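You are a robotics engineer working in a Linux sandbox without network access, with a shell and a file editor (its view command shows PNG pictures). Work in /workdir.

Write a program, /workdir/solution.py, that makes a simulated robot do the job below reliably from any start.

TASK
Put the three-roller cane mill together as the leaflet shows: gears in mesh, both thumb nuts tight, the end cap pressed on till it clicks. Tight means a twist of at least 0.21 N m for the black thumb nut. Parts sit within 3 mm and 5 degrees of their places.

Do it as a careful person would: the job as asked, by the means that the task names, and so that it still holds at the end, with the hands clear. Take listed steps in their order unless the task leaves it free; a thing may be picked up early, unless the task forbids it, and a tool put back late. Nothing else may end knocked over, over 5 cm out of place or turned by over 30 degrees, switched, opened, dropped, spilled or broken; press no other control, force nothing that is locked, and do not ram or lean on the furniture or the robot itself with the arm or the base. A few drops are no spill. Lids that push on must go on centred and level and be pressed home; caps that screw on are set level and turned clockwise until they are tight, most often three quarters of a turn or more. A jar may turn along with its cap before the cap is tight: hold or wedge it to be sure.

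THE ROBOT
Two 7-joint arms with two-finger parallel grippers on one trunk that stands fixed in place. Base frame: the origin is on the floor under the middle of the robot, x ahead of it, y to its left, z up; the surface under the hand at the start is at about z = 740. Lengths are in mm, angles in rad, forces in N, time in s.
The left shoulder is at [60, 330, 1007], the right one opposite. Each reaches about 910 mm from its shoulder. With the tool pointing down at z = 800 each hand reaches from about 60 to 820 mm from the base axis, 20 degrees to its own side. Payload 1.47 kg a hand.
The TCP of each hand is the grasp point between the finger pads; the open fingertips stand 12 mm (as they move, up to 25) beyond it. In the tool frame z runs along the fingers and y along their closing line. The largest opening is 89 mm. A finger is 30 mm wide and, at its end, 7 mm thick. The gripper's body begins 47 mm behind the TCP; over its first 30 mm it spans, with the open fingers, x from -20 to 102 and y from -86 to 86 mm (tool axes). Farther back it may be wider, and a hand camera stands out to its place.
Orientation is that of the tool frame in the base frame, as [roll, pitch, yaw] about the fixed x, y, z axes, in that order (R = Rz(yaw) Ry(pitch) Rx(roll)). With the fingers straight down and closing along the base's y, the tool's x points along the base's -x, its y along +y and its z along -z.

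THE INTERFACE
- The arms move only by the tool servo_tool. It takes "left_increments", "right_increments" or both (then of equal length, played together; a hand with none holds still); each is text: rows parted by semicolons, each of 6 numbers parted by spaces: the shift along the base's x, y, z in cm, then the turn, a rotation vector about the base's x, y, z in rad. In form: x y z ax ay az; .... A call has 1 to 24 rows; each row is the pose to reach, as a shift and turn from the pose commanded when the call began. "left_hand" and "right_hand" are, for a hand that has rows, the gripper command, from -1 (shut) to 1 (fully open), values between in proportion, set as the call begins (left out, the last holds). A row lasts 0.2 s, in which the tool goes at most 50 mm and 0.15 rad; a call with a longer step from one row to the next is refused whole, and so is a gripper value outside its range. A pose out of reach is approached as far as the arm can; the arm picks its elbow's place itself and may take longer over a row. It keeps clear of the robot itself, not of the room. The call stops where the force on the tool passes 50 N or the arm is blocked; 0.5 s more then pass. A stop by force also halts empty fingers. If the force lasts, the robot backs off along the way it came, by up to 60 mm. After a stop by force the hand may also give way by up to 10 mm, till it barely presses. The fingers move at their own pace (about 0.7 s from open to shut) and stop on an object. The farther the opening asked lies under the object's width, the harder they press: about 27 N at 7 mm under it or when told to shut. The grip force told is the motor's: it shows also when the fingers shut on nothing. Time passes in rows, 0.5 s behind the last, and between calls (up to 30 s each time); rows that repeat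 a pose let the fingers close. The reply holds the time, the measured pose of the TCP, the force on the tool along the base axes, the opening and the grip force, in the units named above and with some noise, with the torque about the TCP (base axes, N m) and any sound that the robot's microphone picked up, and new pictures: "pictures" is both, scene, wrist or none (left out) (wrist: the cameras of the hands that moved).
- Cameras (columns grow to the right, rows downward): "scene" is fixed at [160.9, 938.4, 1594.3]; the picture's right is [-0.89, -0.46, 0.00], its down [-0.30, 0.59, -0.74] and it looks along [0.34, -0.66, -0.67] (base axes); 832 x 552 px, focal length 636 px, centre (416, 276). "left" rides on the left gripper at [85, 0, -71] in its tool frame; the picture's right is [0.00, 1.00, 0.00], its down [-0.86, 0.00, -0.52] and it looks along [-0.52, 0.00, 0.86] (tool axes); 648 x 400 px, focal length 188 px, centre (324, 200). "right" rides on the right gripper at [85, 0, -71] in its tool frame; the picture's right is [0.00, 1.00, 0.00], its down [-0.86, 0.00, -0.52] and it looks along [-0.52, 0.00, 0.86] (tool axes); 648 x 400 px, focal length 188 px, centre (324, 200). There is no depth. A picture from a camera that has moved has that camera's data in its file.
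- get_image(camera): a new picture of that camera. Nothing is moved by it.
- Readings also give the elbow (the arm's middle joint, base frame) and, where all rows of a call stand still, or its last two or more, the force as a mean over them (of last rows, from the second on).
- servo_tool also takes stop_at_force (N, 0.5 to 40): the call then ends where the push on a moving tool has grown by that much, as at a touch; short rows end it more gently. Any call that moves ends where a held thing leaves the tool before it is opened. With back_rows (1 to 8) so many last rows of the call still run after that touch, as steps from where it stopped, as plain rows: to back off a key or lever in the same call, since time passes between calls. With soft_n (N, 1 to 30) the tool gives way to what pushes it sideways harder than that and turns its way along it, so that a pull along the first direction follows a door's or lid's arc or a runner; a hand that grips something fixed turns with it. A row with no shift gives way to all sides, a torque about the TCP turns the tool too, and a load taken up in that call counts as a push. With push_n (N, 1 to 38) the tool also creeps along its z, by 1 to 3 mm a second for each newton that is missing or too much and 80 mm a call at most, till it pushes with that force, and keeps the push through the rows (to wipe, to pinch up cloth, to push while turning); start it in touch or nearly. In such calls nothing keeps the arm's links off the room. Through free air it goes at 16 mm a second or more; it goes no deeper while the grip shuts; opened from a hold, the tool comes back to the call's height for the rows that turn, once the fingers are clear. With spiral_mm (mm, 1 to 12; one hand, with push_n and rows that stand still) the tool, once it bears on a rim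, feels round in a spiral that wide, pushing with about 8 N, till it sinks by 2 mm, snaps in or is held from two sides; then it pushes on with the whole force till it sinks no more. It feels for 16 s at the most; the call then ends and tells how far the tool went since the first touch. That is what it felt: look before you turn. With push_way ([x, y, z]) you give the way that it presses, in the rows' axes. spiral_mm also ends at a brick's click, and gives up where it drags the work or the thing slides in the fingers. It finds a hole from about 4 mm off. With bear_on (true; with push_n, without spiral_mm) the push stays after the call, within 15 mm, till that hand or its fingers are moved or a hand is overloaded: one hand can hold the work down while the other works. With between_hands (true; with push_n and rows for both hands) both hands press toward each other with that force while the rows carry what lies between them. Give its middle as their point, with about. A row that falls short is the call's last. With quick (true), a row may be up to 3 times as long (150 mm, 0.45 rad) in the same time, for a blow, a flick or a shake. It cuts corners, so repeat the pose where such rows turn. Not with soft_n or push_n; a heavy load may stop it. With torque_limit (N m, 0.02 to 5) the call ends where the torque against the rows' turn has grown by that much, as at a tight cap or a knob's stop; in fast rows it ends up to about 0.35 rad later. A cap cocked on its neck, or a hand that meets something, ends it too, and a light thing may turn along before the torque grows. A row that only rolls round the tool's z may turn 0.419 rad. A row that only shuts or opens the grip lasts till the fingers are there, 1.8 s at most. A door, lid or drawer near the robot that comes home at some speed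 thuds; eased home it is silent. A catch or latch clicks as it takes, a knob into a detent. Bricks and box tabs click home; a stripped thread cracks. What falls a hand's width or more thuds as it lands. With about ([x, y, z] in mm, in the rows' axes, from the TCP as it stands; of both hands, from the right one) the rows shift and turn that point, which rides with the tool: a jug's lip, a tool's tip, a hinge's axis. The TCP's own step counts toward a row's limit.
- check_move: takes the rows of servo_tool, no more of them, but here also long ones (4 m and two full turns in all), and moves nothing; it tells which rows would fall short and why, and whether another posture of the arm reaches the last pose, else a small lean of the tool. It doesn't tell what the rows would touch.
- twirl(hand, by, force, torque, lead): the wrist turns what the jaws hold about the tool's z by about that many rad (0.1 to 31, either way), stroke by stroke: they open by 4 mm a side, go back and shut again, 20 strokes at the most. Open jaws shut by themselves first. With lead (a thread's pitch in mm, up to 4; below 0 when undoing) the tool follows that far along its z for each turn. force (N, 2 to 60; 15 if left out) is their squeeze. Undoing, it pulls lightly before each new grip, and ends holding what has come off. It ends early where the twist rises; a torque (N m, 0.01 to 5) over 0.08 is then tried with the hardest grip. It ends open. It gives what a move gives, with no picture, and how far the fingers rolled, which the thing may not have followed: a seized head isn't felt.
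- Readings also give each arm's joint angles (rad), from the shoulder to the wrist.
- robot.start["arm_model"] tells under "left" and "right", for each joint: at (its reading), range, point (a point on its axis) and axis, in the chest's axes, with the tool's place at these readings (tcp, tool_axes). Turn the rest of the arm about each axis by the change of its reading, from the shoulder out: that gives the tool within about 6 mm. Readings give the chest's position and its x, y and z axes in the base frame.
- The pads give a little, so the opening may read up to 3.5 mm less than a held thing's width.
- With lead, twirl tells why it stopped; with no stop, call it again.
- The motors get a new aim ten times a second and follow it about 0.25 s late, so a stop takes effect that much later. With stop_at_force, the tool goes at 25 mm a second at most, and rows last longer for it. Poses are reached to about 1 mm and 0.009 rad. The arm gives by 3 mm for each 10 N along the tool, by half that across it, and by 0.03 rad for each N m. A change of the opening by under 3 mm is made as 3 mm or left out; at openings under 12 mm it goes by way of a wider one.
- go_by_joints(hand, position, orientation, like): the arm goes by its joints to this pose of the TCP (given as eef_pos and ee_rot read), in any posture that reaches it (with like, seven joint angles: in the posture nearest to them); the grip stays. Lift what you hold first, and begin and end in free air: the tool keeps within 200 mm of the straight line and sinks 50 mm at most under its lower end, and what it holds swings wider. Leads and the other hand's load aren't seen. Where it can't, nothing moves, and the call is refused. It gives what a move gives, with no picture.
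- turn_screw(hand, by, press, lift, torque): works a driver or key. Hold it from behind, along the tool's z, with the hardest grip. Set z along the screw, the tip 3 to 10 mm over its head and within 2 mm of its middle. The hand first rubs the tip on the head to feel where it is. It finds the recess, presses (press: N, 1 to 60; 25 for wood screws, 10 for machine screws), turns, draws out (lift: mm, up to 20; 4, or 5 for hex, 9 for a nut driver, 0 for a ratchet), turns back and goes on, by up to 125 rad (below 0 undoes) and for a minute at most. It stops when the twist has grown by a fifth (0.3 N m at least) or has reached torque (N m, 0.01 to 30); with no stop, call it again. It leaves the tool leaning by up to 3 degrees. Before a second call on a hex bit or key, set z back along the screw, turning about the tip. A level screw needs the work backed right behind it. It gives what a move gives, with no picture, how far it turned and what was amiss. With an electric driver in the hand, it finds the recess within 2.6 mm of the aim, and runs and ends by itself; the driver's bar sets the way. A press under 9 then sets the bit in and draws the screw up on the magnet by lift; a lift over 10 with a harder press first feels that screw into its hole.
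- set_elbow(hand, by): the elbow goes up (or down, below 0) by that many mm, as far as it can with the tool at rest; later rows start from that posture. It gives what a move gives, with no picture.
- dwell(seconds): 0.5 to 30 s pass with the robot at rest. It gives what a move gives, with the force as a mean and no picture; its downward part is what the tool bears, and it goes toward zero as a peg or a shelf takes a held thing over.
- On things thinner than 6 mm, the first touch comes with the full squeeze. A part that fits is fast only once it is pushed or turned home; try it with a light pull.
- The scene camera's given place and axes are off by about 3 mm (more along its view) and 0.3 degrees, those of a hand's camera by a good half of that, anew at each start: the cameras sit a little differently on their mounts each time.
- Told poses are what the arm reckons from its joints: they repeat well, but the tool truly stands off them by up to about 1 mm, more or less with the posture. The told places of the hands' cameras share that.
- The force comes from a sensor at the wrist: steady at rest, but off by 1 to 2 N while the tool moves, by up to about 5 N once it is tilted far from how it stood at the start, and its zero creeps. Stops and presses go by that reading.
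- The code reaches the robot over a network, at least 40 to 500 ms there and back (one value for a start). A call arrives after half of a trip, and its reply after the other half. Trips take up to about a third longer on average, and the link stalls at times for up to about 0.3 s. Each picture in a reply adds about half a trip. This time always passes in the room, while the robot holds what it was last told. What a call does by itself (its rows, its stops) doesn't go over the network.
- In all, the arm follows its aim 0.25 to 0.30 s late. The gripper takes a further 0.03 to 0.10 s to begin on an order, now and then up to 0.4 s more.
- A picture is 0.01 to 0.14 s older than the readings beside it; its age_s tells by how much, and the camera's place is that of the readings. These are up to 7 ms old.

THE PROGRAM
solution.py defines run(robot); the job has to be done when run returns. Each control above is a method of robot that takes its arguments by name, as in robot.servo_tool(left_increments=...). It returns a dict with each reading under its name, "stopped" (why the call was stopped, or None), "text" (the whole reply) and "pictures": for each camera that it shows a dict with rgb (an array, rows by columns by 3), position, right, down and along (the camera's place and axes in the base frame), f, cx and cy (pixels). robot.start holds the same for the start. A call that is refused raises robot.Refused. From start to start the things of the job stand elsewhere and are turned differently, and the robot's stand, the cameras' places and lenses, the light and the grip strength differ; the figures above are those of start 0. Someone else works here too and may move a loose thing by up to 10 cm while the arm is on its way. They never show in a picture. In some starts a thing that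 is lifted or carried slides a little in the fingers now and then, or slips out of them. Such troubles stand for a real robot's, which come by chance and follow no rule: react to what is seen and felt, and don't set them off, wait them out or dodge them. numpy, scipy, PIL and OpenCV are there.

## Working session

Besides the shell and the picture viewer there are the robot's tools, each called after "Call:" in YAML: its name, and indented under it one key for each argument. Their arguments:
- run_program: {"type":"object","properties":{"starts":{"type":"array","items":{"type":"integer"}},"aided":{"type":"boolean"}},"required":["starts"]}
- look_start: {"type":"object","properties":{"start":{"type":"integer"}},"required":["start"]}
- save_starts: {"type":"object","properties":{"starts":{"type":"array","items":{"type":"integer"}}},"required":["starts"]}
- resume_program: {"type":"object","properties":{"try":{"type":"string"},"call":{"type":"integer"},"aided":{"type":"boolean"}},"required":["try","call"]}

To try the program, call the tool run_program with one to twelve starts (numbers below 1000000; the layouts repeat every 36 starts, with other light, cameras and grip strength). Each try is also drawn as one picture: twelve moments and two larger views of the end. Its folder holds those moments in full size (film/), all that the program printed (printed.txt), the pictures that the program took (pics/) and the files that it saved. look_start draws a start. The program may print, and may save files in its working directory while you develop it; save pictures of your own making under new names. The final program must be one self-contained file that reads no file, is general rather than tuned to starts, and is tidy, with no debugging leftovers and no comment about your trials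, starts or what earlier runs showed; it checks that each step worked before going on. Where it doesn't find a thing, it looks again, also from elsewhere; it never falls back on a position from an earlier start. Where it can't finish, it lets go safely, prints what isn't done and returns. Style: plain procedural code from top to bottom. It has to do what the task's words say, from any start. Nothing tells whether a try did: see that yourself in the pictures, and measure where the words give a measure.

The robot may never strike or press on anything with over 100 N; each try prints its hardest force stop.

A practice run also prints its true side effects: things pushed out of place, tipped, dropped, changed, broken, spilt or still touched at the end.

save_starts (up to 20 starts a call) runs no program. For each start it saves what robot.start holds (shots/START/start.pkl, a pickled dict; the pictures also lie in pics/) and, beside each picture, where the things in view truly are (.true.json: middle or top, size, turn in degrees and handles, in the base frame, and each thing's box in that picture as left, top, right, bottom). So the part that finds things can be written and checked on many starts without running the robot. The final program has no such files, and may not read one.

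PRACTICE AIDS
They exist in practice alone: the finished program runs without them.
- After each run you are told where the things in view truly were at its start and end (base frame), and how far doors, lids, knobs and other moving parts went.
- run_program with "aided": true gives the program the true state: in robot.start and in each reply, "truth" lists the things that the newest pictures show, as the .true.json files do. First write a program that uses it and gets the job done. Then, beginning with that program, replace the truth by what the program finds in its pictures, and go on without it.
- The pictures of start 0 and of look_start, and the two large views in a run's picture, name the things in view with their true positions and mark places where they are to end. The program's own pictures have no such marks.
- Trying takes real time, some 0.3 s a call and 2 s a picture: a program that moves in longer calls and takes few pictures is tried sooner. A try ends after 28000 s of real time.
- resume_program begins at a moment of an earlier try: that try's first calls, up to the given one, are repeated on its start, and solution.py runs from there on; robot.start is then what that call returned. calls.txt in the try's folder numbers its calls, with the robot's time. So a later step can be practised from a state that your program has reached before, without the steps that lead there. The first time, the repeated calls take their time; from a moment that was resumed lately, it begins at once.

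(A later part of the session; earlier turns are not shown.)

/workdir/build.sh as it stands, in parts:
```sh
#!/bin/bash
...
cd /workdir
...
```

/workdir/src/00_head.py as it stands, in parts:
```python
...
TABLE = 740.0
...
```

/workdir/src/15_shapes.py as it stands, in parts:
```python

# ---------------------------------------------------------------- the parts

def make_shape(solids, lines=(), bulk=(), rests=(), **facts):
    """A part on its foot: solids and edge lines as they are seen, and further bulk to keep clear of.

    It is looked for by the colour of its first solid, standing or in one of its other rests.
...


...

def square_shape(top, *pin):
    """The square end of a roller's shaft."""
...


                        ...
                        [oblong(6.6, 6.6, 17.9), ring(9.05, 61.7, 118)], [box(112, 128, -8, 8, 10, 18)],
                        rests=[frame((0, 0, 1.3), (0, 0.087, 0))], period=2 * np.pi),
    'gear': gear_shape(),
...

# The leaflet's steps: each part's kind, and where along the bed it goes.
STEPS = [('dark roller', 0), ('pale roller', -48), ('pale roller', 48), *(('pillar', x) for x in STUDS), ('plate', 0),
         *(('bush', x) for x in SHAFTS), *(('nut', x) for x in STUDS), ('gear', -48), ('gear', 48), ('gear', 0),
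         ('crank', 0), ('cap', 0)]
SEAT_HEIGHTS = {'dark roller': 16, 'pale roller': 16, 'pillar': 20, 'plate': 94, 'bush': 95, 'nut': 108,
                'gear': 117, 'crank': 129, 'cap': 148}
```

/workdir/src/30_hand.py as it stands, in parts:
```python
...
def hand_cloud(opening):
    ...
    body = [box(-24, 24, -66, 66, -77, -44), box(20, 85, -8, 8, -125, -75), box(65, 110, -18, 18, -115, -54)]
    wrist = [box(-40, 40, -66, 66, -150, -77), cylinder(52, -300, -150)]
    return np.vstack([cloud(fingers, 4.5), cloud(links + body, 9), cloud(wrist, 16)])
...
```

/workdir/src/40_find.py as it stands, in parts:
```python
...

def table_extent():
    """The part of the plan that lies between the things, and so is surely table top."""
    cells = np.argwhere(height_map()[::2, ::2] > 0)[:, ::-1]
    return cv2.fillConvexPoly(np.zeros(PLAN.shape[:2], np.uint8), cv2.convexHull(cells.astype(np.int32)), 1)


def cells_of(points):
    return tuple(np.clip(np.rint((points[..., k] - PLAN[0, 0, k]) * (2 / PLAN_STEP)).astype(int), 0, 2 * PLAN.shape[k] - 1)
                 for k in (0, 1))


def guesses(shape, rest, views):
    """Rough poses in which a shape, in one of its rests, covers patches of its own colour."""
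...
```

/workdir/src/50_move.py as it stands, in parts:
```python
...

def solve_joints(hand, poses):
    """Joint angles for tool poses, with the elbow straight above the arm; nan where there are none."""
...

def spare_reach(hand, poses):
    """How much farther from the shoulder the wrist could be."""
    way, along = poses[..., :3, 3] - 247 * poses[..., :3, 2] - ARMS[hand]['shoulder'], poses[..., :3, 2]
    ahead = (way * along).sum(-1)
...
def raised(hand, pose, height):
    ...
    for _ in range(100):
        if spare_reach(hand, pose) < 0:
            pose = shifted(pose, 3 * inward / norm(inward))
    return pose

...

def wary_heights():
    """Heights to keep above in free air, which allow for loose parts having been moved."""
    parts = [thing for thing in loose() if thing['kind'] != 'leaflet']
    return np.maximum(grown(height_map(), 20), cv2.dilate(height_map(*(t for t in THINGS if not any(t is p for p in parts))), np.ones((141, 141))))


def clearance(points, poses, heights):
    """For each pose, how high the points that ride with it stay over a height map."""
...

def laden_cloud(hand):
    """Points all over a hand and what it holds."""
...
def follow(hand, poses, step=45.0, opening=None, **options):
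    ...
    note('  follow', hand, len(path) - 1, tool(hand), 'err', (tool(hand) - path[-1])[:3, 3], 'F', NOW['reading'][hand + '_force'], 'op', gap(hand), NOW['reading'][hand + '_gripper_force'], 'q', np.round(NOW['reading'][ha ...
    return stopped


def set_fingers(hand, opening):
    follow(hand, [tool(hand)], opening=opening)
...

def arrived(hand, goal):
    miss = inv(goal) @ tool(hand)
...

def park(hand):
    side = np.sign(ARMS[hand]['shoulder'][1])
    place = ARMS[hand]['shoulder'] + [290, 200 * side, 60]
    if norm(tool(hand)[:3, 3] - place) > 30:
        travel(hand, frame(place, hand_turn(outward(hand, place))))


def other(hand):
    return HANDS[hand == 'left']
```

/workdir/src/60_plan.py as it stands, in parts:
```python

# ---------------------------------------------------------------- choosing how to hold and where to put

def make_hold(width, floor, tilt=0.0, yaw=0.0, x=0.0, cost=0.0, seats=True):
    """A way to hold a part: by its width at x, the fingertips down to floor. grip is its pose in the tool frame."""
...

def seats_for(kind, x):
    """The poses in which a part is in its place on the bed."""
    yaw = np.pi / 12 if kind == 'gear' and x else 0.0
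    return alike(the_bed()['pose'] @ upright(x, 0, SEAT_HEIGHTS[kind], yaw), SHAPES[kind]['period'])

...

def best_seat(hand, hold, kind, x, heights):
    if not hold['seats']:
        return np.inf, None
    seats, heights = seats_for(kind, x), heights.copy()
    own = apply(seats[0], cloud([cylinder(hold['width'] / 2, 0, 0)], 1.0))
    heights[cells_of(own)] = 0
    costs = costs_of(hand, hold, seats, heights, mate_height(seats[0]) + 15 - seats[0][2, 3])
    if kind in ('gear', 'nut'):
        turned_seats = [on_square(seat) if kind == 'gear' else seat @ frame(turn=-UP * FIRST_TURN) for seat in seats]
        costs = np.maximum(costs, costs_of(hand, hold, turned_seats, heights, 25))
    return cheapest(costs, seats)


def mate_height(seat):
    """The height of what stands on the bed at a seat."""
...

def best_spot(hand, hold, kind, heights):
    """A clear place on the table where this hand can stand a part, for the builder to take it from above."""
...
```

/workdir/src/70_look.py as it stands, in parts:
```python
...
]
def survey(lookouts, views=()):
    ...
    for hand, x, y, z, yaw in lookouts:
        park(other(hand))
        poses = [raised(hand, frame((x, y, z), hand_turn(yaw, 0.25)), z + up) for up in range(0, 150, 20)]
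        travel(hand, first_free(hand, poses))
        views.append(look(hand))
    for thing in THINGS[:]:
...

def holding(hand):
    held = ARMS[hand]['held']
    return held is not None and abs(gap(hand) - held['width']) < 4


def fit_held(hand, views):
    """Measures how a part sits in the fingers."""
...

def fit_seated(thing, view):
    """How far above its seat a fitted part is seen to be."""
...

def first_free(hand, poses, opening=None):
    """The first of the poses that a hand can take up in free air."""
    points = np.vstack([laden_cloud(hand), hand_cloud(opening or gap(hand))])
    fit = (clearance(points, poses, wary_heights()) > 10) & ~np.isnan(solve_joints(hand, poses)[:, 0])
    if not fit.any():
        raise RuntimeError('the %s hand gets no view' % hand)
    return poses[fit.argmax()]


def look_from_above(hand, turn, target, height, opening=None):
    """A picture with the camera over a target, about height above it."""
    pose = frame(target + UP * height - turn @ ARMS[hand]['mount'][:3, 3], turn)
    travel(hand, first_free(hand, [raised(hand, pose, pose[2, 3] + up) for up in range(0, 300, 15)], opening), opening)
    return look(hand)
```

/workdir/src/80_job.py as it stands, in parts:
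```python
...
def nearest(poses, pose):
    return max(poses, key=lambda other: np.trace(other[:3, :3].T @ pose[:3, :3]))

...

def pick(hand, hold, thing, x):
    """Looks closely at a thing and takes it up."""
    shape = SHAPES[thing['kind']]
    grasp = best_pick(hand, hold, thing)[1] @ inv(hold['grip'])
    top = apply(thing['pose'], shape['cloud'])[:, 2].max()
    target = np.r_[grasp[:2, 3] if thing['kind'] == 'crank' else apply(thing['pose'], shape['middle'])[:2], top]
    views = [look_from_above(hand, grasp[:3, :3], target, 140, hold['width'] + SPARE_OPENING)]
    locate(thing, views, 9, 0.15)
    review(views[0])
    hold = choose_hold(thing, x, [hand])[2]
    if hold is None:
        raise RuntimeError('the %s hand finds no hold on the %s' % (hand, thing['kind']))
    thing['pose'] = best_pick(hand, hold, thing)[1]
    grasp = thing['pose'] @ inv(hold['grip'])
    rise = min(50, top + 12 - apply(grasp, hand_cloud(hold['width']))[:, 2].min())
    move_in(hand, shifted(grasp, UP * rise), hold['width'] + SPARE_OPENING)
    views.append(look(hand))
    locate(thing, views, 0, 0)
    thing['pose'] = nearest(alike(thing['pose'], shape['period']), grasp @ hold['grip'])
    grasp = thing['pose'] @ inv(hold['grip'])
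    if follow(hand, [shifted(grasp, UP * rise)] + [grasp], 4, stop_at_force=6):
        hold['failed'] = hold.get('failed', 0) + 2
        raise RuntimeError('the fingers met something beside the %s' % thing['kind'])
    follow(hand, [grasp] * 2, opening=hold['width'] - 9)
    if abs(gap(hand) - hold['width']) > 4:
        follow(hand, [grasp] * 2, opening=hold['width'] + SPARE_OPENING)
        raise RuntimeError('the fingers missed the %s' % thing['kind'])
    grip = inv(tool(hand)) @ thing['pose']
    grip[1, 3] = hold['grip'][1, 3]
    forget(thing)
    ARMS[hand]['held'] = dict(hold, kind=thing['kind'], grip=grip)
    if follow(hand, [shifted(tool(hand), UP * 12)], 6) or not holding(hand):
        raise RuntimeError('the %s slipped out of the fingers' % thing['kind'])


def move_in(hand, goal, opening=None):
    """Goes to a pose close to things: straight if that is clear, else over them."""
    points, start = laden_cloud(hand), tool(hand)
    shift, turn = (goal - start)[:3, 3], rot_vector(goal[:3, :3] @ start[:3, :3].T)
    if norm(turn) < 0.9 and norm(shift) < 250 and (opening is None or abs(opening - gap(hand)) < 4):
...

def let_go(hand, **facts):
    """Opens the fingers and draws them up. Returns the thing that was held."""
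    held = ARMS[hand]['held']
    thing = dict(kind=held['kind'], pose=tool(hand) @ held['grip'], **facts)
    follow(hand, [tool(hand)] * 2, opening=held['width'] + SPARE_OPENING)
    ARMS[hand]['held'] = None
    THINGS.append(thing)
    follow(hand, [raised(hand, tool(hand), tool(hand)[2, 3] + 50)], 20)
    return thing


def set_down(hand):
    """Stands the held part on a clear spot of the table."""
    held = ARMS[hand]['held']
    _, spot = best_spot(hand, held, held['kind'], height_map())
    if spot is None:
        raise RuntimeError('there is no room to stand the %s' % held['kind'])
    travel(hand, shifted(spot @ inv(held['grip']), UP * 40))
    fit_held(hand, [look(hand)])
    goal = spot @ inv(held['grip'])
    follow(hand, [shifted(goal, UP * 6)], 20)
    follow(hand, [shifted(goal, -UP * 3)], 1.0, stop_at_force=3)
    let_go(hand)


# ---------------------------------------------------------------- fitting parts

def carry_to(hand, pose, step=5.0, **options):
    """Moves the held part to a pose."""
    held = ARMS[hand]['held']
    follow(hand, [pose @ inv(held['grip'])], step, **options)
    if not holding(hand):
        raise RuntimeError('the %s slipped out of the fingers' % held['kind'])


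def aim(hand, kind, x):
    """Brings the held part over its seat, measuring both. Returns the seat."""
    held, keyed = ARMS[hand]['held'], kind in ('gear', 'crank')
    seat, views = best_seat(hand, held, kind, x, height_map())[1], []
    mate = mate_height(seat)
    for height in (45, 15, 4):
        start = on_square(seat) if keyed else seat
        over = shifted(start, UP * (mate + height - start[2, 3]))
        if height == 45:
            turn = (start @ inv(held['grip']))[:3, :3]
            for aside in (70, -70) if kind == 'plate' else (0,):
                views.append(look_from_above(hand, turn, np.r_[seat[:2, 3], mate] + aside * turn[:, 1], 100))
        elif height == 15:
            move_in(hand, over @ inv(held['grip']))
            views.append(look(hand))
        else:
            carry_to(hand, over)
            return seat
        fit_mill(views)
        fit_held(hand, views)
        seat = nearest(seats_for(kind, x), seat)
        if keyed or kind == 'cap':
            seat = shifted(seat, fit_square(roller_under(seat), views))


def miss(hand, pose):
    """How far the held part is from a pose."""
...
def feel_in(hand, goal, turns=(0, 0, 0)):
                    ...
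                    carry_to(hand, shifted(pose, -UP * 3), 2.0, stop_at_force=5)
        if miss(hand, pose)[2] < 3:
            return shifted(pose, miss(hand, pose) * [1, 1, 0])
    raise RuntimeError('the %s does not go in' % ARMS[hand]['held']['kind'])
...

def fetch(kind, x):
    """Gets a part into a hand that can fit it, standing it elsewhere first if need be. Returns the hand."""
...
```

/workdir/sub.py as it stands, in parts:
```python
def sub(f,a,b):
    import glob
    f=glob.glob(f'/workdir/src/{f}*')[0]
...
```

```bash
cd /workdir; cp -r src /tmp/src_015; cat > /tmp/e.py <<'E'
from sub import sub
import re
def between(f, a, b, new):
    import glob
    p=glob.glob(f'/workdir/src/{f}*')[0]; s=open(p).read()
    i=s.index(a); j=s.index(b,i) if b else len(s)
    open(p,'w').write(s[:i]+new+s[j:])

# ---- shapes
between('15','def make_shape','def square_shape','''def resting(points, turn):
    """The pose in which points, so turned, rest on the ground."""
    return frame(-UP * (points @ rot(turn).T)[:, 2].min(), turn)


def make_shape(solids, lines=(), bulk=(), turns=(), **facts):
    """A part on its foot: solids and edge lines as they are seen, and further bulk to keep clear of.

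    It is looked for by the colour of its first solid, standing or in the rests that the turns give.
    period is the turn about z after which the part is the same again (0 if it is round).
    """
    points = cloud(list(solids) + list(bulk), 3.0)
    low, high = points.min(0), points.max(0)
    marks = [(s['stuff'], cloud([dict(s, half=s['half'] * 0.8)], s['half'].max() / 3)) for s in solids if s['stuff']]
    return dict(dict(period=0.0, hole=0.0, ends=[np.eye(4)]), solids=solids, lines=list(lines), cloud=points, marks=marks,
                top=high[2], middle=(low + high) / 2, radius=norm(high - low) / 2,
                rests=[np.eye(4)] + [resting(points, turn) for turn in turns], **facts)


def roller_shape(stuff, square_top, *pin):
    return make_shape([cylinder(22.4, 14.5, 76, stuff), cylinder(8, 0, 14.5), cylinder(8, 76, 102),
                       cylinder(6.3, 102, square_top, 'steel', edged=False), *pin], turns=[LYING])


''')
sub('15',"# ---------------------------------------------------------------- the parts\n","# ---------------------------------------------------------------- the parts\n\nLYING, UPSIDE_DOWN = (0, np.pi / 2, 0), (0, np.pi, 0)\n\n")
sub('15',"rests=[frame((0, 0, 1.3), (0, 0.087, 0))], period=2 * np.pi)","turns=[(0, 0.087, 0), (np.pi / 2, 0, 0), (-np.pi / 2, 0, 0)], period=2 * np.pi)")
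between('15',"# The leaflet's steps","SEAT_HEIGHTS","""# The leaflet's steps: each part's kind, and where along the bed it goes.
STEPS = [[('dark roller', 0), ('pale roller', -48), ('pale roller', 48)], [('pillar', x) for x in STUDS], [('plate', 0)],
         [('bush', x) for x in SHAFTS], [('nut', x) for x in STUDS], [('gear', x) for x in SHAFTS[::-1]],
         [('crank', 0)], [('cap', 0)]]
""")
sub('30',"wrist = [box(-40, 40, -66, 66, -150, -77), cylinder(52, -300, -150)]","wrist = [box(-40, 40, -66, 66, -150, -77), cylinder(52, -210, -150), cylinder(68, -320, -210)]")

# ---- moving
between('50','def solve_joints','def spare_reach','''def wrists(poses):
    return poses[..., :3, 3] - 247 * poses[..., :3, 2]


def solve_joints(hand, poses):
    """Joint angles for tool poses, with the elbow straight above the arm, and which of the poses they reach."""
    arm, poses = ARMS[hand], np.array(poses)
    way = wrists(poses) - arm['shoulder']
    joints = np.tile([0, 0.3, 0, 1.5, 0, 1.2, 0], (len(poses), 1))
    joints[:, 0] = np.arctan2(way[:, 1], way[:, 0]) * arm['axes'][0, 2]
    now, _, axes = forward(hand, joints)
    twist = now[:, :3, :3].transpose(0, 2, 1) @ poses[:, :3, :3]
    joints[:, 6] = np.arctan2(twist[:, 1, 0] - twist[:, 0, 1], twist[:, 0, 0] + twist[:, 1, 1]) * (axes[0, 6] @ now[0, :3, 2])
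    for _ in range(16):
        now, places, axes = forward(hand, joints)
        error = np.c_[(poses - now)[:, :3, 3] / 300, np.cross(now[:, :3, :3], poses[:, :3, :3], axis=1).sum(2) / 2]
        moves = np.concatenate([np.cross(axes, now[:, None, :3, 3] - places) / 300, axes], 2)
        moves[:, 2] = 0
        change = (moves @ np.linalg.solve(moves.transpose(0, 2, 1) @ moves + 2e-3 * np.eye(6), error[..., None]))[..., 0]
        joints += change / np.maximum(1, np.abs(change).max(1, keepdims=True) / 0.4)
        joints[:, :6] = np.clip(joints[:, :6], arm['limits'][:6, 0] + 0.04, arm['limits'][:6, 1] - 0.04)
    joints[:, 6] = wrap(joints[:, 6])
    apart = norm((wrists(poses) - ARMS[other_hand(hand)]['shoulder'])[:, :2], axis=1) > 260
    return joints, (np.abs(error).max(1) < 3e-3) & apart & (way[:, 0] > 0)


''')
sub('50',"way, along = poses[..., :3, 3] - 247 * poses[..., :3, 2] - ARMS[hand]['shoulder'], poses[..., :3, 2]","way, along = wrists(poses) - ARMS[hand]['shoulder'], poses[..., :3, 2]")
sub('50','''        if spare_reach(hand, pose) < 0:
            pose = shifted(pose, 3 * inward / norm(inward))
''','''        if spare_reach(hand, pose) > 0:
            break
        pose = shifted(pose, 3 * inward / norm(inward))
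''')
between('50','def wary_heights','def clearance','''def wary_heights():
    """Heights to keep above in free air, which allow for loose parts having been moved."""
    fixed = [thing for thing in THINGS if thing['kind'] in ('bed', 'leaflet') or 'seat' in thing]
    return np.maximum(grown(height_map(), 20), cv2.dilate(height_map(*fixed), np.ones((141, 141))))


''')
sub('50',"def laden_cloud(hand):","""def holding(hand):
    held = ARMS[hand]['held']
    return held is not None and abs(gap(hand) - held['width']) < 4


def laden_cloud(hand):""")
between('50',"    return stopped\n\n\ndef set_fingers",'def arrived','''    if ARMS[hand]['held'] and not holding(hand):
        raise RuntimeError('the %s slipped out of the fingers' % ARMS[hand]['held']['kind'])
    return stopped


def ways_along(poses):
    """How far it is to each pose from the first; a turn counts as a way too."""
    moves = np.diff(poses, axis=0)
    return np.r_[0, np.cumsum(np.maximum(norm(moves[:, :3, 3], axis=1), 130 * norm(moves[:, :3, :3], axis=(1, 2))))]


def lifted(hand, poses, points, heights):
    """A path raised till the points that ride with it clear the heights."""
    ways = ways_along(poses * [[1], [1], [0], [1]])
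    for _ in range(3):
        levels = poses[:, 2, 3] + np.maximum(0, 15 - clearance(points, poses, heights))
        levels = (levels - 1.5 * np.abs(ways - ways[:, None])).max(1)
        poses = np.array([raised(hand, pose, level) for pose, level in zip(poses, levels)])
    return poses


def low_paths(hand, even, points):
    """Paths for carrying a part, first those from which it would fall least far and onto the bare table."""
    held, heights, paths = ARMS[hand]['held'], grown(height_map(), 18), []
    aside, phase = np.cross(UP, (even[-1] - even[0])[:3, 3]), np.linspace(0, np.pi, len(even))
    for bow, sway in shift_grid(steps(0.45, 0.15), steps(0.15, 0.15))[:, :2]:
        path = even.copy()
        path[:, :3, 3] += np.outer(bow * np.sin(phase) + sway * np.sin(2 * phase), aside)
        path[1:-1, 2, 3] = TABLE
        path = lifted(hand, path, points, heights)
        part = (path @ held['grip']) @ np.r_[SHAPES[held['kind']]['middle'], 1]
        risk = 40 + part[:, 2] - TABLE + 100 * (heights[cells_of(part)] > 0) + 10 * np.maximum(0, 20 - NOW['table'][cells_of(part)])
        paths.append((risk[1:] @ np.diff(ways_along(path * [[1], [1], [0], [1]])), path))
    return [path for _, path in sorted(paths, key=lambda p: p[0])]


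def travel(hand, goal, opening=None):
    """Goes over everything to a pose in free air: with a part low and slowly, else high and fast."""
    start, points, held = tool(hand), laden_cloud(hand), ARMS[hand]['held']
    if opening is not None:
        points = np.vstack([points, hand_cloud(opening)])
    ends, roll = solve_joints(hand, [start, goal])[0], NOW['reading'][hand + '_joint angles'][6]
    ends[0, 6] = roll + wrap(ends[0, 6] - roll)
    count = int(ways_along(forward(hand, np.linspace(*ends, 41))[0])[-1] / (16 if held else 30)) + 2
    even = np.array([start, *forward(hand, np.linspace(*ends, count + 1))[0][1:-1], goal])
    for path in low_paths(hand, even, points) if held else [lifted(hand, even, points, wary_heights())]:
        if not held or solve_joints(hand, path[1:-1])[1].all():
            break
    else:
        path = lifted(hand, even, points, wary_heights())
    up, down = ([raised(hand, pose, z) for z in np.linspace(pose[2, 3], top[2, 3], int((top - pose)[2, 3] / 45) + 2)[1:]]
                for pose, top in ((start, path[0]), (goal, path[-1])))
    note('travel', hand, 'heights', np.round(path[::3, 2, 3] - TABLE).astype(int).tolist())  #DEV
    if follow(hand, [*up, *path, *down[::-1], goal], 22 if held else 45, opening):
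        raise RuntimeError('the %s arm was stopped on its way' % hand)
    if not arrived(hand, goal):
        raise RuntimeError('the %s arm fell short' % hand)


''')
between('50','def park',None,'''def park(hand):
    """Takes a hand out of the way, and unwinds its shoulder if that has twisted."""
    place = ARMS[hand]['shoulder'] + [400, 190 * np.sign(ARMS[hand]['shoulder'][1]), 60]
    pose = frame(place, hand_turn(outward(hand, place)))
    if not arrived(hand, pose):
        travel(hand, pose)
    if twisted(hand):
        act('go_by_joints', hand=hand, position=place.tolist(), like=solve_joints(hand, [pose])[0][0].tolist(),
            orientation=Rotation.from_matrix(pose[:3, :3]).as_euler('xyz').tolist())
        note('UNWOUND', hand, tool(hand), np.round(NOW['reading'][hand + '_joint angles'], 1), NOW['reading']['stopped'])  #DEV


def twisted(hand):
    return abs(NOW['reading'][hand + '_joint angles'][2]) > 1.0


def make_way(hand):
    """Gets both arms ready for this one to work."""
    park(other_hand(hand))
    if twisted(hand):
        park(hand)


def other_hand(hand):
    return HANDS[hand == 'left']
''')
between('40','def table_extent','def cells_of','''def table_extent():
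    """How far each cell of a height map lies inside the things' outline, and so surely over the table."""
    heights = height_map()
    hull = cv2.convexHull(np.argwhere(heights > 0)[:, ::-1].astype(np.int32))
    return depth_in(cv2.fillConvexPoly(np.zeros(heights.shape, np.uint8), hull, 1))


def depth_in(cells):
    return cv2.distanceTransform(np.uint8(cells), cv2.DIST_L2, 5) * PLAN_STEP / 2


''')

# ---- planning
between('60','def make_hold','def seats_for','''def make_hold(width, point, tilt, across, depth, yaw=0.0, cost=4.0, seats=False):
    """A way to hold a part by a width: its point lies across from the pads' middle, and depth behind their tips.

    grip is the part's pose in the tool frame. seats tells whether the part can be fitted so.
    """
    turn = hand_turn(yaw, tilt)
    return dict(grip=inv(frame(point - turn @ [across, 0, finger_reach(width) - depth], turn)),
                width=width, cost=cost, seats=seats)


def top_hold(width, floor, tilt=0.0, yaw=0.0, x=0.0, cost=0.0, seats=True):
    """A hold from above at x, with the fingertips down to floor."""
    across = max(-8, -16 * tilt)
    height = floor + 5 * np.cos(tilt) + (11 + across) * np.sin(tilt) + 4
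    return make_hold(width, np.array([x, 0, height]), tilt, across, 8, yaw, cost + 4 * tilt, seats)


def side_holds(width, z, rows, x=0.0, yaw=0.0):
    """Holds across a round part's axis, for one that lies or is upside down; each row gives tilt, across and depth."""
    return [make_hold(width, np.array([x, 0, z]), *row, yaw, 4 + k / 4) for k, row in enumerate(rows)]


TILTS = (0.0, 0.25, 0.5, 0.7)
ROLLER_HOLDS = [top_hold(16, 79, tilt) for tilt in TILTS] + side_holds(
    45.4, 52, [(-0.8, 0, 14.5), (1.05, 0, 14.5), (1.57, 0, 14.5), (2.0, 0, 14.5), (2.34, 0, 14.5), (-1.15, 0, 14.5)])
HOLDS = {
    'dark roller': ROLLER_HOLDS,
    'pale roller': ROLLER_HOLDS,
    'pillar': [top_hold(24, 52, tilt) for tilt in TILTS]
    + side_holds(24, 52, [(-0.8, -7, 8), (1.05, 6, 7.5), (1.57, 0, 9), (2.1, -6, 7.5), (2.34, -7, 8)]),
    'plate': [top_hold(40, 2, tilt, 0, x, abs(x) / 20, not tilt) for tilt in TILTS for x in (0, -30, 30)],
    'bush': [top_hold(32, 13.5)] + [top_hold(32, 8, tilt, seats=False) for tilt in TILTS[1:]]
    + side_holds(32, 17.5, [(1.57, 0, 10), (1.21, 0, 9), (2.1, -4, 9), (-1.0, -4, 9)])
    + side_holds(22, 5, [(-1.99, -9, 4.5), (np.pi, 0, 6), (-2.6, -8, 5)]),
    'nut': [top_hold(32, 4, tilt, seats=not tilt) for tilt in TILTS]
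    + side_holds(31.4, 9.5, [(1.57, -5, 8), (2.1, -5, 8), (-1.0, -5, 8)])
    + side_holds(31.4, 7.5, [(-1.99, -9, 4.5), (np.pi, 0, 5.5), (-2.6, -9, 4.5)]),
    'gear': [top_hold(54.8, 1.5, tilt, k * np.pi / 6, seats=not tilt) for tilt in TILTS for k in range(3)],
    'crank': [top_hold(16, 5, tilt, np.pi, 31, seats=not tilt) for tilt in TILTS]
    + [top_hold(16, 6, tilt, yaw, 45, 2, False) for tilt in TILTS for yaw in (0, np.pi)]
    + [hold for yaw in (np.pi / 2, -np.pi / 2)
       for hold in side_holds(24, 44, [(1.05, 6, 7.5), (1.57, 0, 9), (2.1, -6, 7.5), (-1.0, -6, 7.5)], 118, yaw)],
    'cap': [top_hold(22, 3, tilt, seats=not tilt) for tilt in TILTS]
    + side_holds(22, 7, [(1.57, -6, 7), (2.1, -7, 6), (-1.0, -7, 6), (-1.99, -9, 4.5), (np.pi, 0, 7), (-2.6, -8, 6)]),
}
# How each part may be turned when it is put down. A squat one that is let go at a lean falls onto its foot.
LANDINGS = {kind: [(0, 0, 0)] for kind in HOLDS}
LANDINGS.update({kind: [(0, sign * pitch, 0) for pitch in pitches for sign in (1, -1)[:1 + (0 < pitch < 3)]] for kind, pitches in (
    ('dark roller', (0, np.pi / 2)), ('pale roller', (0, np.pi / 2)), ('pillar', (0, np.pi / 2)),
    ('bush', (0, 0.42, np.pi / 2, 1.21, np.pi)), ('nut', (0, 0.6, np.pi / 2, np.pi)), ('cap', (0, 0.6, np.pi / 2, 1.77, np.pi)))})
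LANDINGS['crank'] = [rot_vector(rest[:3, :3]) for rest in SHAPES['crank']['rests'][1:]]
SPARE_OPENING = 14
REGRIP = 8.0       # the cost of putting a part down and taking it anew
FIRST_TURN = 1.5   # how far a nut is turned onto its thread before it is first let go


def alike(pose, period, ends=(np.eye(4),)):
    """A part's pose, and those turned about its axis, or end for end, that are as good."""
    return [pose @ end @ frame(turn=UP * a) for end in ends for a in np.arange(0, 2 * np.pi - 0.01, period or np.pi / 12)]


def poses_of(thing):
    return alike(thing['pose'], SHAPES[thing['kind']]['period'], SHAPES[thing['kind']]['ends'])


def quarter_turns(pose):
    """How many quarter turns a part is from standing on its foot."""
    return round(lean_of(pose) / (np.pi / 2))


def room_maps(heights):
    return [grown(heights, margin) for margin in (1.5, 4.5, 9, 15)]


def rate(hand, poses, points, rooms, lift):
    """The cost of each tool pose, from its room among the heights and the arm's ease; inf if it can't be."""
    poses, costs = np.array(poses), np.full(len(poses), np.inf)
    above = poses.copy()
    above[:, 2, 3] += lift
    fit = np.flatnonzero((spare_reach(hand, poses) > 0) & (spare_reach(hand, above) > 0)
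                         & (poses[:, 2, 2] < -0.35) & (np.abs(poses[:, 2, 1]) < 0.3))
    if len(fit):
        fit = fit[clearance(points, poses[fit], rooms[0]) > 0.3]
    if len(fit):
        joints, reached = solve_joints(hand, poses[fit])
        roll, now = joints[:, 6], NOW['reading'][hand + '_joint angles'][6]
        room = sum(clearance(points, poses[fit], heights) > 0.3 for heights in rooms[1:])
        costs[fit] = (np.array([9, 3, 1, 0])[room] + 0.2 * np.abs(roll - now) + np.maximum(0, np.abs(roll) - 2)
                      + 0.7 * np.abs(joints[:, 4]) + 3 * np.maximum(0, joints[:, 3] - 2.7) + 20 * np.abs(poses[fit, 2, 1])
                      + np.maximum(0, 1 - spare_reach(hand, above[fit]) / 12))
        costs[fit[~reached | (np.abs(roll) > 2.75)]] = np.inf
    return costs


def costs_of(hand, hold, poses, rooms, lift=50, points=np.zeros((0, 3))):
    """The cost of each of a part's poses for a hand with that hold."""
    if 'cloud' not in hold:
        hold['cloud'] = hand_cloud(hold['width'] + SPARE_OPENING)
    return rate(hand, np.array(poses) @ inv(hold['grip']), np.vstack([hold['cloud'], points]), rooms, lift)


def cheapest(costs, poses):
    return costs.min(), poses[costs.argmin()]


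def best_pick(hand, hold, thing, rooms):
    return cheapest(costs_of(hand, hold, poses_of(thing), rooms), poses_of(thing))


''')
between('60','def best_seat','def mate_height','''def best_seat(hand, hold, kind, x, heights):
    if not hold['seats']:
        return np.inf, None
    seats, heights = seats_for(kind, x), heights.copy()
    heights[cells_of(apply(seats[0], cloud([cylinder(hold['width'] / 2, 0, 0)], 1.0)))] = 0
    rooms = room_maps(heights)
    costs = costs_of(hand, hold, seats, rooms, mate_height(seats[0]) + 15 - seats[0][2, 3])
    if kind in ('gear', 'nut'):
        turned_seats = [on_square(seat) if kind == 'gear' else seat @ frame(turn=-UP * FIRST_TURN) for seat in seats]
        costs = np.maximum(costs, costs_of(hand, hold, turned_seats, rooms, 25))
    return cheapest(costs, seats)


''')
between('60','def best_spot',None,'''def landings(hold, kind):
    """The poses about the origin in which a part so held can be put down, the most upright first."""
    shape, result = SHAPES[kind], []
    for turn in LANDINGS[kind]:
        pose = resting(shape['cloud'], turn)
        pose = shifted(pose, -apply(pose, shape['middle']) * [1, 1, 0])
        at = pose @ inv(hold['grip'])
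        if at[2, 2] < -0.35 and abs(at[2, 1]) < 0.1 and apply(at, hand_cloud(hold['width'] + SPARE_OPENING))[:, 2].min() > 0.3:
            result.append(pose)
    return sorted(result, key=lean_of)


def onward_costs(kind, poses, rooms):
    """The cost of taking a part again at each of like poses, in a hold that gets it a stage further."""
    left = quarter_turns(poses[0])
    holds = [hold for hold in HOLDS[kind] if any(quarter_turns(pose) < left for pose in landings(hold, kind))] or HOLDS[kind][:1]
    costs = np.full(len(poses), np.inf)
    for hold in holds:
        for spin in (0, np.pi)[:1 + (SHAPES[kind]['period'] < 4)]:
            costs = np.minimum(costs, costs_of(builder(), hold, np.array(poses) @ frame(turn=UP * spin), rooms))
    return costs


def clear_spots(hand, radius, heights):
    """Places on the table, apart from each other, that have room and are handy for this hand and the builder."""
    room, inside = depth_in(heights == 0)[::2, ::2], NOW['table'][::2, ::2]
    near, far = (norm((PLAN - ARMS[h]['shoulder'])[..., :2], axis=2) for h in (builder(), hand))
    worth = (np.minimum(room, 90) - np.maximum(0, near - 600) - np.maximum(0, 400 - near) - np.maximum(0, far - 600) / 4
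             - norm(PLAN - tool(hand)[:3, 3], axis=2) / 20)
    worth[(inside < min(radius, 70) + 20) | (near > 660) | (room < 40)] = -np.inf
    spots = []
    while len(spots) < 14 and worth.max() > -np.inf:
        spots.append(PLAN[np.unravel_index(worth.argmax(), worth.shape)])
        worth[norm(PLAN - spots[-1], axis=2) < 55] = -np.inf
    return spots


def best_spot(hand, hold, kind, heights, limit=np.inf):
    """Where and how a hand best puts a part down, to be taken again: the cost from there on, and the pose."""
    shape, rooms, best = SHAPES[kind], room_maps(heights), (limit, None)
    spots = clear_spots(hand, shape['radius'], heights)
    for landing in landings(hold, kind):
        least = REGRIP * (1 + 2 * quarter_turns(landing)) + (0 < quarter_turns(landing) * abs(lean_of(landing) - np.pi / 2) < 1)
        points = apply(hold['grip'], shape['cloud'][::3] + 2 * landing[2, :3])
        for spot in spots:
            if best[0] < least + 3:
                break
            poses = [pose @ landing for pose in alike(frame(spot), 0)]
            costs = least + costs_of(hand, hold, poses, rooms, 50, points)
            if costs.min() < best[0] and (quarter_turns(landing) or shape['period'] > 2):
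                costs += onward_costs(kind, poses, rooms)
            best = min(best, cheapest(costs, poses), key=lambda b: b[0])
    return best if best[1] is not None else (np.inf, None)


def choose_hold(thing, x, hands=HANDS, limit=np.inf):
    """The hand and hold that best get a thing to its seat, or else to a spot on the way: cost, hand, hold."""
    best, heights = (limit, None, None), height_map(thing)
    rooms = room_maps(heights)
    for hold in sorted(HOLDS[thing['kind']], key=lambda h: h['cost']):
        for hand in hands:
            cost = hold['cost'] + (hand != builder()) + hold.get(hand + ' failed', 0)
            if cost < best[0]:
                cost += best_pick(hand, hold, thing, rooms)[0]
            if cost < best[0]:
                onward = best_seat(hand, hold, thing['kind'], x, heights)[0]
                if REGRIP < min(onward, best[0] - cost):
                    onward = min(onward, best_spot(hand, hold, thing['kind'], heights, best[0] - cost)[0])
                best = min(best, (cost + onward, hand, hold), key=lambda b: b[0])
    return best
''')

# ---- looking
sub('70',"        park(other(hand))\n","        make_way(hand)\n")
sub('70',"        travel(hand, first_free(hand, poses))\n","        travel(hand, first_free(hand, poses, FULL_OPENING), FULL_OPENING)\n")
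between('70','def holding','def fit_seated','''def fit_held(hand, view, fresh=False):
    """Measures how a part sits in the fingers: sideways when it is freshly gripped, later how far it has slid down."""
    held, view = ARMS[hand]['held'], dict(view, hand=view['hand'][:1])
    shape, before, others = SHAPES[held['kind']], view['tool'] @ held['grip'], bodies()
    axes = rot(UP * np.arctan2(-view['tool'][0, 1], view['tool'][1, 1]))
    swings = not fresh and (shape['radius'] > 45 or shape['top'] > 50)
    shifts = shift_grid(steps(4, 0.5), [0], axes=axes) if fresh else shift_grid([0], [0], np.arange(-10, 1.1, 0.5))
    pose, _ = search(shape, before, [view], shifts, np.outer(steps(0.08 * swings, 0.01), axes[:, 1]), others,
                     apply(view['tool'], UP * 14))
    spread = [2, 0.4, 0.1] if fresh else [0.6 if swings else 0.15, 0.3, 3]
    spread += [0.004, 0.03 if swings else 0.004, 0.05 * (0 < shape['period'] != np.pi)]
    pose, share = refine(shape, pose, [view], spread, others, axes, before if fresh else None, (1.5, 1.5, 1, 1))
    note('held', 'fresh' * fresh, held['kind'], 'change', (apply(pose, apply(inv(held['grip']), UP * 14)) - apply(view['tool'], UP * 14)) @ axes, np.degrees(rot_vector(pose[:3, :3] @ before[:3, :3].T) @ axes), 'share', share, 'edges', edge_scores(shape, pose, [view], [pose], others)[0])  #DEV
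    dev_draw('held', view, [(shape, pose)])  #DEV
    held['grip'] = inv(view['tool']) @ pose


''')
between('70','def first_free',None,'''def first_free(hand, poses, opening=None):
    """The first of the poses that a hand can take up in free air."""
    points = np.vstack([laden_cloud(hand), hand_cloud(opening or gap(hand))])
    heights = grown(height_map(), 18) if ARMS[hand]['held'] else wary_heights()
    joints, reached = solve_joints(hand, poses)
    fit = (clearance(points, poses, heights) > 15) & reached & (np.abs(joints[:, 6]) < 2.9)
    if not fit.any():
        raise RuntimeError('the %s hand gets no view' % hand)
    return poses[fit.argmax()]


def look_from_above(hand, target, height, turn=None, opening=None):
    """A picture with the camera over a target, about height above it, and if it can be with the hand so turned."""
    turns = [hand_turn(outward(hand, target) + aside) for aside in (0, 1.6, -1.6, 2.6)]
    poses = [frame(target + UP * height - turn @ ARMS[hand]['mount'][:3, 3], turn) for turn in [turn] * (turn is not None) + turns]
    poses = [raised(hand, pose, pose[2, 3] + up) for pose in poses for up in range(0, 300, 15)]
    travel(hand, first_free(hand, poses, opening), opening)
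    return look(hand)
''')

# ---- job
between('80','def pick','def move_in','''def pick(hand, hold, thing, x):
    """Looks closely at a thing and takes it up."""
    shape = SHAPES[thing['kind']]
    grasp = best_pick(hand, hold, thing, room_maps(height_map(thing)))[1] @ inv(hold['grip'])
    top = apply(thing['pose'], shape['cloud'])[:, 2].max()
    target = np.r_[grasp[:2, 3] if thing['kind'] == 'crank' else apply(thing['pose'], shape['middle'])[:2], top]
    turn = hand_turn(yaw_of(grasp), np.clip(np.arcsin(grasp[2, 0]), 0, 0.7))
    views = [look_from_above(hand, target, 140, turn, hold['width'] + SPARE_OPENING)]
    locate(thing, views, 9, 0.15)
    review(views[0])
    hold = choose_hold(thing, x, [hand])[2]
    if hold is None:
        raise RuntimeError('the %s hand finds no hold on the %s' % (hand, thing['kind']))
    thing['pose'] = best_pick(hand, hold, thing, room_maps(height_map(thing)))[1]
    grasp, width = thing['pose'] @ inv(hold['grip']), hold['width']
    rise = min(50, top + 12 - apply(grasp, hand_cloud(width))[:, 2].min())
    hold[hand + ' failed'] = hold.get(hand + ' failed', 0) + 2
    move_in(hand, shifted(grasp, UP * rise), width + SPARE_OPENING)
    views.append(look(hand))
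    locate(thing, views, 0, 0)
    thing['pose'] = nearest(poses_of(thing), grasp @ hold['grip'])
    grasp = thing['pose'] @ inv(hold['grip'])
    if follow(hand, [shifted(grasp, UP * rise), grasp], 4, stop_at_force=6):
        raise RuntimeError('the fingers met something beside the %s' % thing['kind'])
    follow(hand, [grasp] * 2, opening=width - 9)
    if abs(gap(hand) - width) > 4:
        follow(hand, [grasp] * 2, opening=width + SPARE_OPENING)
        raise RuntimeError('the fingers missed the %s' % thing['kind'])
    hold[hand + ' failed'] -= 2
    forget(thing)
    grip = inv(tool(hand)) @ thing['pose']
    grip[1, 3] = hold['grip'][1, 3]
    ARMS[hand]['held'] = dict(kind=thing['kind'], hold=hold, width=width, grip=grip)
    fit_held(hand, look(hand), fresh=True)
    if follow(hand, [shifted(tool(hand), UP * 12)], 6):
        raise RuntimeError('the %s does not come up' % thing['kind'])


''')
between('80','def let_go','# ------','''def let_go(hand, **facts):
    """Opens the fingers and draws them up. Returns the thing that was held."""
    held, ARMS[hand]['held'] = ARMS[hand]['held'], None
    THINGS.append(dict(kind=held['kind'], pose=tool(hand) @ held['grip'], **facts))
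    follow(hand, [tool(hand)] * 2, opening=held['width'] + SPARE_OPENING)
    follow(hand, [raised(hand, tool(hand), tool(hand)[2, 3] + 50)], 20)
    return THINGS[-1]


def set_down(hand):
    """Puts the held part down on a clear spot of the table, and looks how it has come to rest."""
    held = ARMS[hand]['held']
    spot = best_spot(hand, held['hold'], held['kind'], height_map())[1]
    if spot is None:
        raise RuntimeError('there is no room to put the %s down' % held['kind'])
    note('SPOT', held['kind'], spot, spot @ inv(held['grip']))  #DEV
    travel(hand, shifted(spot @ inv(held['hold']['grip']), UP * 20))
    fit_held(hand, look(hand))
    carry_to(hand, shifted(spot, UP * 6))
    carry_to(hand, shifted(spot, -UP * 3), 1.0, stop_at_force=3)
    thing = let_go(hand)
    if lean_of(spot) < 0.8 and not SHAPES[thing['kind']]['period']:
        thing['pose'] = upright(*thing['pose'][:2, 3], TABLE)
    locate(thing, [look_from_above(hand, apply(thing['pose'], SHAPES[thing['kind']]['middle']), 160)], 12, 0.15)


''')
between('80','def carry_to','def miss','''def carry_to(hand, pose, step=5.0, **options):
    """Moves the held part to a pose."""
    return follow(hand, [pose @ inv(ARMS[hand]['held']['grip'])], step, **options)


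def aim(hand, kind, x):
    """Brings the held part over its seat, measuring both. Returns the seat."""
    held, keyed = ARMS[hand]['held'], kind in ('gear', 'crank')
    seat, views = best_seat(hand, held['hold'], kind, x, height_map())[1], []
    mate = mate_height(seat)
    for height in (45, 15, 4):
        start = on_square(seat) if keyed else seat
        over = shifted(start, UP * (mate + height - start[2, 3]))
        if height == 45:
            turn = (start @ inv(held['grip']))[:3, :3]
            for aside in (70, -70) if kind == 'plate' else (0,):
                views.append(look_from_above(hand, np.r_[seat[:2, 3], mate] + aside * turn[:, 1], 100, turn))
        elif height == 15:
            move_in(hand, over @ inv(held['grip']))
            views.append(look(hand))
        else:
            carry_to(hand, over)
            return seat
        fit_held(hand, views[-1])
        fit_mill(views)
        seat = nearest(seats_for(kind, x), seat)
        if keyed or kind == 'cap':
            seat = shifted(seat, fit_square(roller_under(seat), views))


''')
sub('80',"""        if miss(hand, pose)[2] < 3:
            return shifted""","""        if 3 < miss(hand, pose)[2] < 12:
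            fit_held(hand, look(hand))
        if miss(hand, pose)[2] < 3:
            return shifted""")
sub('80',"key=lambda other: np.trace(other[:3, :3].T @ pose[:3, :3])","key=lambda one: np.trace(one[:3, :3].T @ pose[:3, :3])")
between('80','def fetch',None,'''def open_seats(step):
    """Those parts of a step of the leaflet that are not fitted yet."""
    return [(kind, x) for kind, x in step if not any(t['kind'] == kind and abs(t['seat'][0, 3] - x) < 9 for t in fitted())]


def fit_part(hand, kind, x):
    """Fits the held part to its seat, lets it go and looks at it."""
    seat = aim(hand, kind, x)
    FITTERS.get(kind, feel_in)(hand, seat)
    thing = let_go(hand, seat=inv(the_bed()['pose']) @ seat)
    if kind == 'gear':
        roller_under(seat)['seat'][:3, :3] = thing['seat'][:3, :3]
    move_mill(the_bed()['pose'])
    fit_seated(thing, look(hand))


def advance(step):
    """Takes the handiest of the parts that a step still needs, and fits it or puts it where that can be done."""
    wanted = dict(open_seats(step)[::-1])
    if 'gear' in wanted:
        seat = seats_for('gear', wanted['gear'])[0]
        make_way(builder())
        views = [look_from_above(builder(), seat[:3, 3], 130)]
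        fit_mill(views)
        fit_square(roller_under(seat), views)
    cost, hand, hold, thing = np.inf, None, None, None
    for one in sorted(loose(), key=lambda t: quarter_turns(t['pose'])):
        plan = choose_hold(one, wanted[one['kind']], limit=cost) if one['kind'] in wanted else (np.inf,)
        if plan[0] < cost:
            cost, hand, hold, thing = *plan, one
    if thing is None:
        raise RuntimeError('no %s is found that a hand can take' % ' or '.join(wanted))
    kind, x = thing['kind'], wanted[thing['kind']]
    note('STEP', kind, x, 'cost', cost, hand, hold['cost'], thing['pose'])  #DEV
    make_way(hand)
    pick(hand, hold, thing, x)
    if best_seat(hand, ARMS[hand]['held']['hold'], kind, x, height_map())[0] < np.inf:
        fit_part(hand, kind, x)
    else:
        set_down(hand)


def recover():
    """Gets the hands free and clear after a mishap."""
    for hand in HANDS:
        held = ARMS[hand]['held']
        if held and not holding(hand):
            ARMS[hand]['held'] = None
            follow(hand, [tool(hand)] * 2, opening=held['width'] + SPARE_OPENING)
        if tool(hand)[2, 3] < 980:
            stuck = follow(hand, [raised(hand, tool(hand), tool(hand)[2, 3] + 30)], 5, stop_at_force=12)
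            if stuck and holding(hand):
                let_go(hand)
        if holding(hand):
            make_way(hand)
            set_down(hand)


def assemble():
    """Works through the leaflet's steps, and gives up at one that keeps going wrong."""
    for step in STEPS:
        troubles, upset = 0, False
        for _ in range(24):
            if not open_seats(step) or troubles > 7:
                break
            dev_state()  #DEV
            if len(fitted()) >= NOW.get('upto', 99): return  #DEV
            try:
                if upset:
                    recover()
                    survey(LOOKOUTS[(troubles - 1) % 2])
                    upset = False
                advance(step)
            except (RuntimeError, NOW['robot'].Refused) as trouble:
                note('TROUBLE', trouble)  #DEV
                print('Trying again:', trouble)
                troubles, upset = troubles + 1, True
        if open_seats(step):
            return
    dev_state()  #DEV
    for hand in HANDS:
        park(hand)


def run(robot):
    NOW.update(robot=robot, reading=robot.start)
    for hand in HANDS:
        learn_arm(hand, robot.start)
        calibrate(hand, robot.start)
    survey(LOOKOUTS[0], [make_view(robot.start['pictures'][hand], hand, gap(hand)) for hand in HANDS])
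    NOW['table'], bed = table_extent(), the_bed()
    bed['pose'] = nearest(alike(bed['pose'], np.pi), upright(0, 0, 0, -np.pi / 2))
    assemble()
''')
E
PYTHONPATH=. python /tmp/e.py && cat >> sub.py <<'E'
def between(f, a, b, new):
    import glob
    p=glob.glob(f'/workdir/src/{f}*')[0]; s=open(p).read()
    assert s.count(a)>=1,(f,a)
    i=s.index(a); j=s.index(b,i) if b else len(s)
    open(p,'w').write(s[:i]+new+s[j:])
E
./build.sh; python - <<'E'
from dev import *
for k in HOLDS:
    print(k)
    for h in HOLDS[k]:
        if h['cost']>=4 and not h['seats']:
            L=landings(h,k)
            print('   w',h['width'],'tilt',round(np.arctan2(*inv(h['grip'])[[2,0],0]),2),[(round(np.degrees(lean_of(p))),round(np.degrees(np.arcsin((p@inv(h['grip']))[2,0]))),round(apply(p@inv(h['grip']),hand_cloud(h['width']+14))[:,2].min(),1)) for p in L])
import importlib,sys
old={}
exec(open('/tmp/src_015/60_plan.py').read().split('TILTS =')[0].replace('make_hold','old_hold'),globals())
print(old_hold(32,4,.5)['grip']-top_hold(32,4,.5)['grip'])
E
```

```text
1644 solution.py
dark roller
   w 45.4 tilt -0.8 [(0, -46, np.float64(15.5)), (90, 44, np.float64(2.4))]
   w 45.4 tilt 1.05 [(0, 60, np.float64(32.4)), (90, -30, np.float64(3.5))]
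   w 45.4 tilt 1.57 [(90, 0, np.float64(9.2))]
   w 45.4 tilt 2.0 [(90, 25, np.float64(4.1))]
   w 45.4 tilt 2.34 [(90, 44, np.float64(2.4))]
   w 45.4 tilt -1.15 [(90, 24, np.float64(4.2))]
pale roller
   w 45.4 tilt -0.8 [(0, -46, np.float64(15.5)), (90, 44, np.float64(2.4))]
   w 45.4 tilt 1.05 [(0, 60, np.float64(32.4)), (90, -30, np.float64(3.5))]
   w 45.4 tilt 1.57 [(90, 0, np.float64(9.2))]
   w 45.4 tilt 2.0 [(90, 25, np.float64(4.1))]
   w 45.4 tilt 2.34 [(90, 44, np.float64(2.4))]
   w 45.4 tilt -1.15 [(90, 24, np.float64(4.2))]
pillar
   w 24 tilt -0.8 [(0, -46, np.float64(15.7)), (90, 44, np.float64(0.5))]
   w 24 tilt 1.05 [(0, 60, np.float64(29.5)), (90, -30, np.float64(0.8))]
   w 24 tilt 1.57 [(90, 0, np.float64(2.7))]
   w 24 tilt 2.1 [(90, 30, np.float64(0.7))]
   w 24 tilt 2.34 [(90, 44, np.float64(0.5))]
plate
   w 40 tilt 0.7 [(0, 40, np.float64(1.8))]
   w 40 tilt 0.7 [(0, 40, np.float64(1.8))]
bush
   w 32 tilt 1.57 [(24, 66, np.float64(2.8)), (69, 21, np.float64(2.2)), (90, 0, np.float64(6.2))]
   w 32 tilt 1.21 [(0, 69, np.float64(0.4)), (24, 45, np.float64(3.7)), (69, 0, np.float64(7.8)), (90, -21, np.float64(2.5))]
   w 32 tilt 2.1 [(69, 51, np.float64(2.5)), (90, 30, np.float64(2.8))]
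   w 32 tilt -1.0 [(24, -33, np.float64(2.8)), (69, 12, np.float64(5.7)), (90, 33, np.float64(2.6))]
   w 22 tilt -1.99 [(90, -24, np.float64(1.7)), (180, 66, np.float64(9.6))]
   w 22 tilt 3.14 [(180, 0, np.float64(10.7))]
   w 22 tilt -2.6 [(180, 31, np.float64(8.9))]
nut
   w 31.4 tilt 1.57 [(34, 56, np.float64(1.5)), (90, 0, np.float64(8.0))]
   w 31.4 tilt 2.1 [(90, 30, np.float64(4.0))]
   w 31.4 tilt -1.0 [(90, 33, np.float64(3.8))]
   w 31.4 tilt -1.99 [(90, -24, np.float64(2.1)), (180, 66, np.float64(0.3))]
   w 31.4 tilt 3.14 [(180, 0, np.float64(2.3))]
   w 31.4 tilt -2.6 [(180, 31, np.float64(0.8))]
gear
crank
   w 16 tilt 0.5 [(5, 24, np.float64(2.4))]
   w 16 tilt 2.64 [(5, 34, np.float64(2.1))]
   w 16 tilt 0.7 [(5, 35, np.float64(2.0))]
   w 16 tilt 2.44 [(5, 45, np.float64(2.0))]
   w 24 tilt 1.57 [(5, 60, np.float64(10.6)), (90, -30, np.float64(3.8))]
   w 24 tilt 1.57 [(90, 0, np.float64(5.7))]
   w 24 tilt 1.57 [(90, 30, np.float64(3.7))]
   w 24 tilt -1.57 [(90, 33, np.float64(3.6))]
   w 24 tilt 1.57 [(5, 60, np.float64(10.6)), (90, -30, np.float64(3.8))]
   w 24 tilt 1.57 [(90, 0, np.float64(5.7))]
   w 24 tilt 1.57 [(90, 30, np.float64(3.7))]
   w 24 tilt -1.57 [(90, 33, np.float64(3.6))]
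cap
   w 22 tilt 1.57 [(34, 56, np.float64(0.4)), (90, 0, np.float64(3.5)), (101, -11, np.float64(0.6))]
   w 22 tilt 2.1 [(90, 30, np.float64(1.4)), (101, 19, np.float64(3.4))]
   w 22 tilt -1.0 [(90, 33, np.float64(1.2)), (101, 44, np.float64(1.9))]
   w 22 tilt -1.99 [(101, -13, np.float64(2.0)), (180, 66, np.float64(1.6))]
   w 22 tilt 3.14 [(180, 0, np.float64(1.7))]
   w 22 tilt -2.6 []
[[0. 0. 0. 0.]
 [0. 0. 0. 0.]
 [0. 0. 0. 0.]
 [0. 0. 0. 0.]]
```

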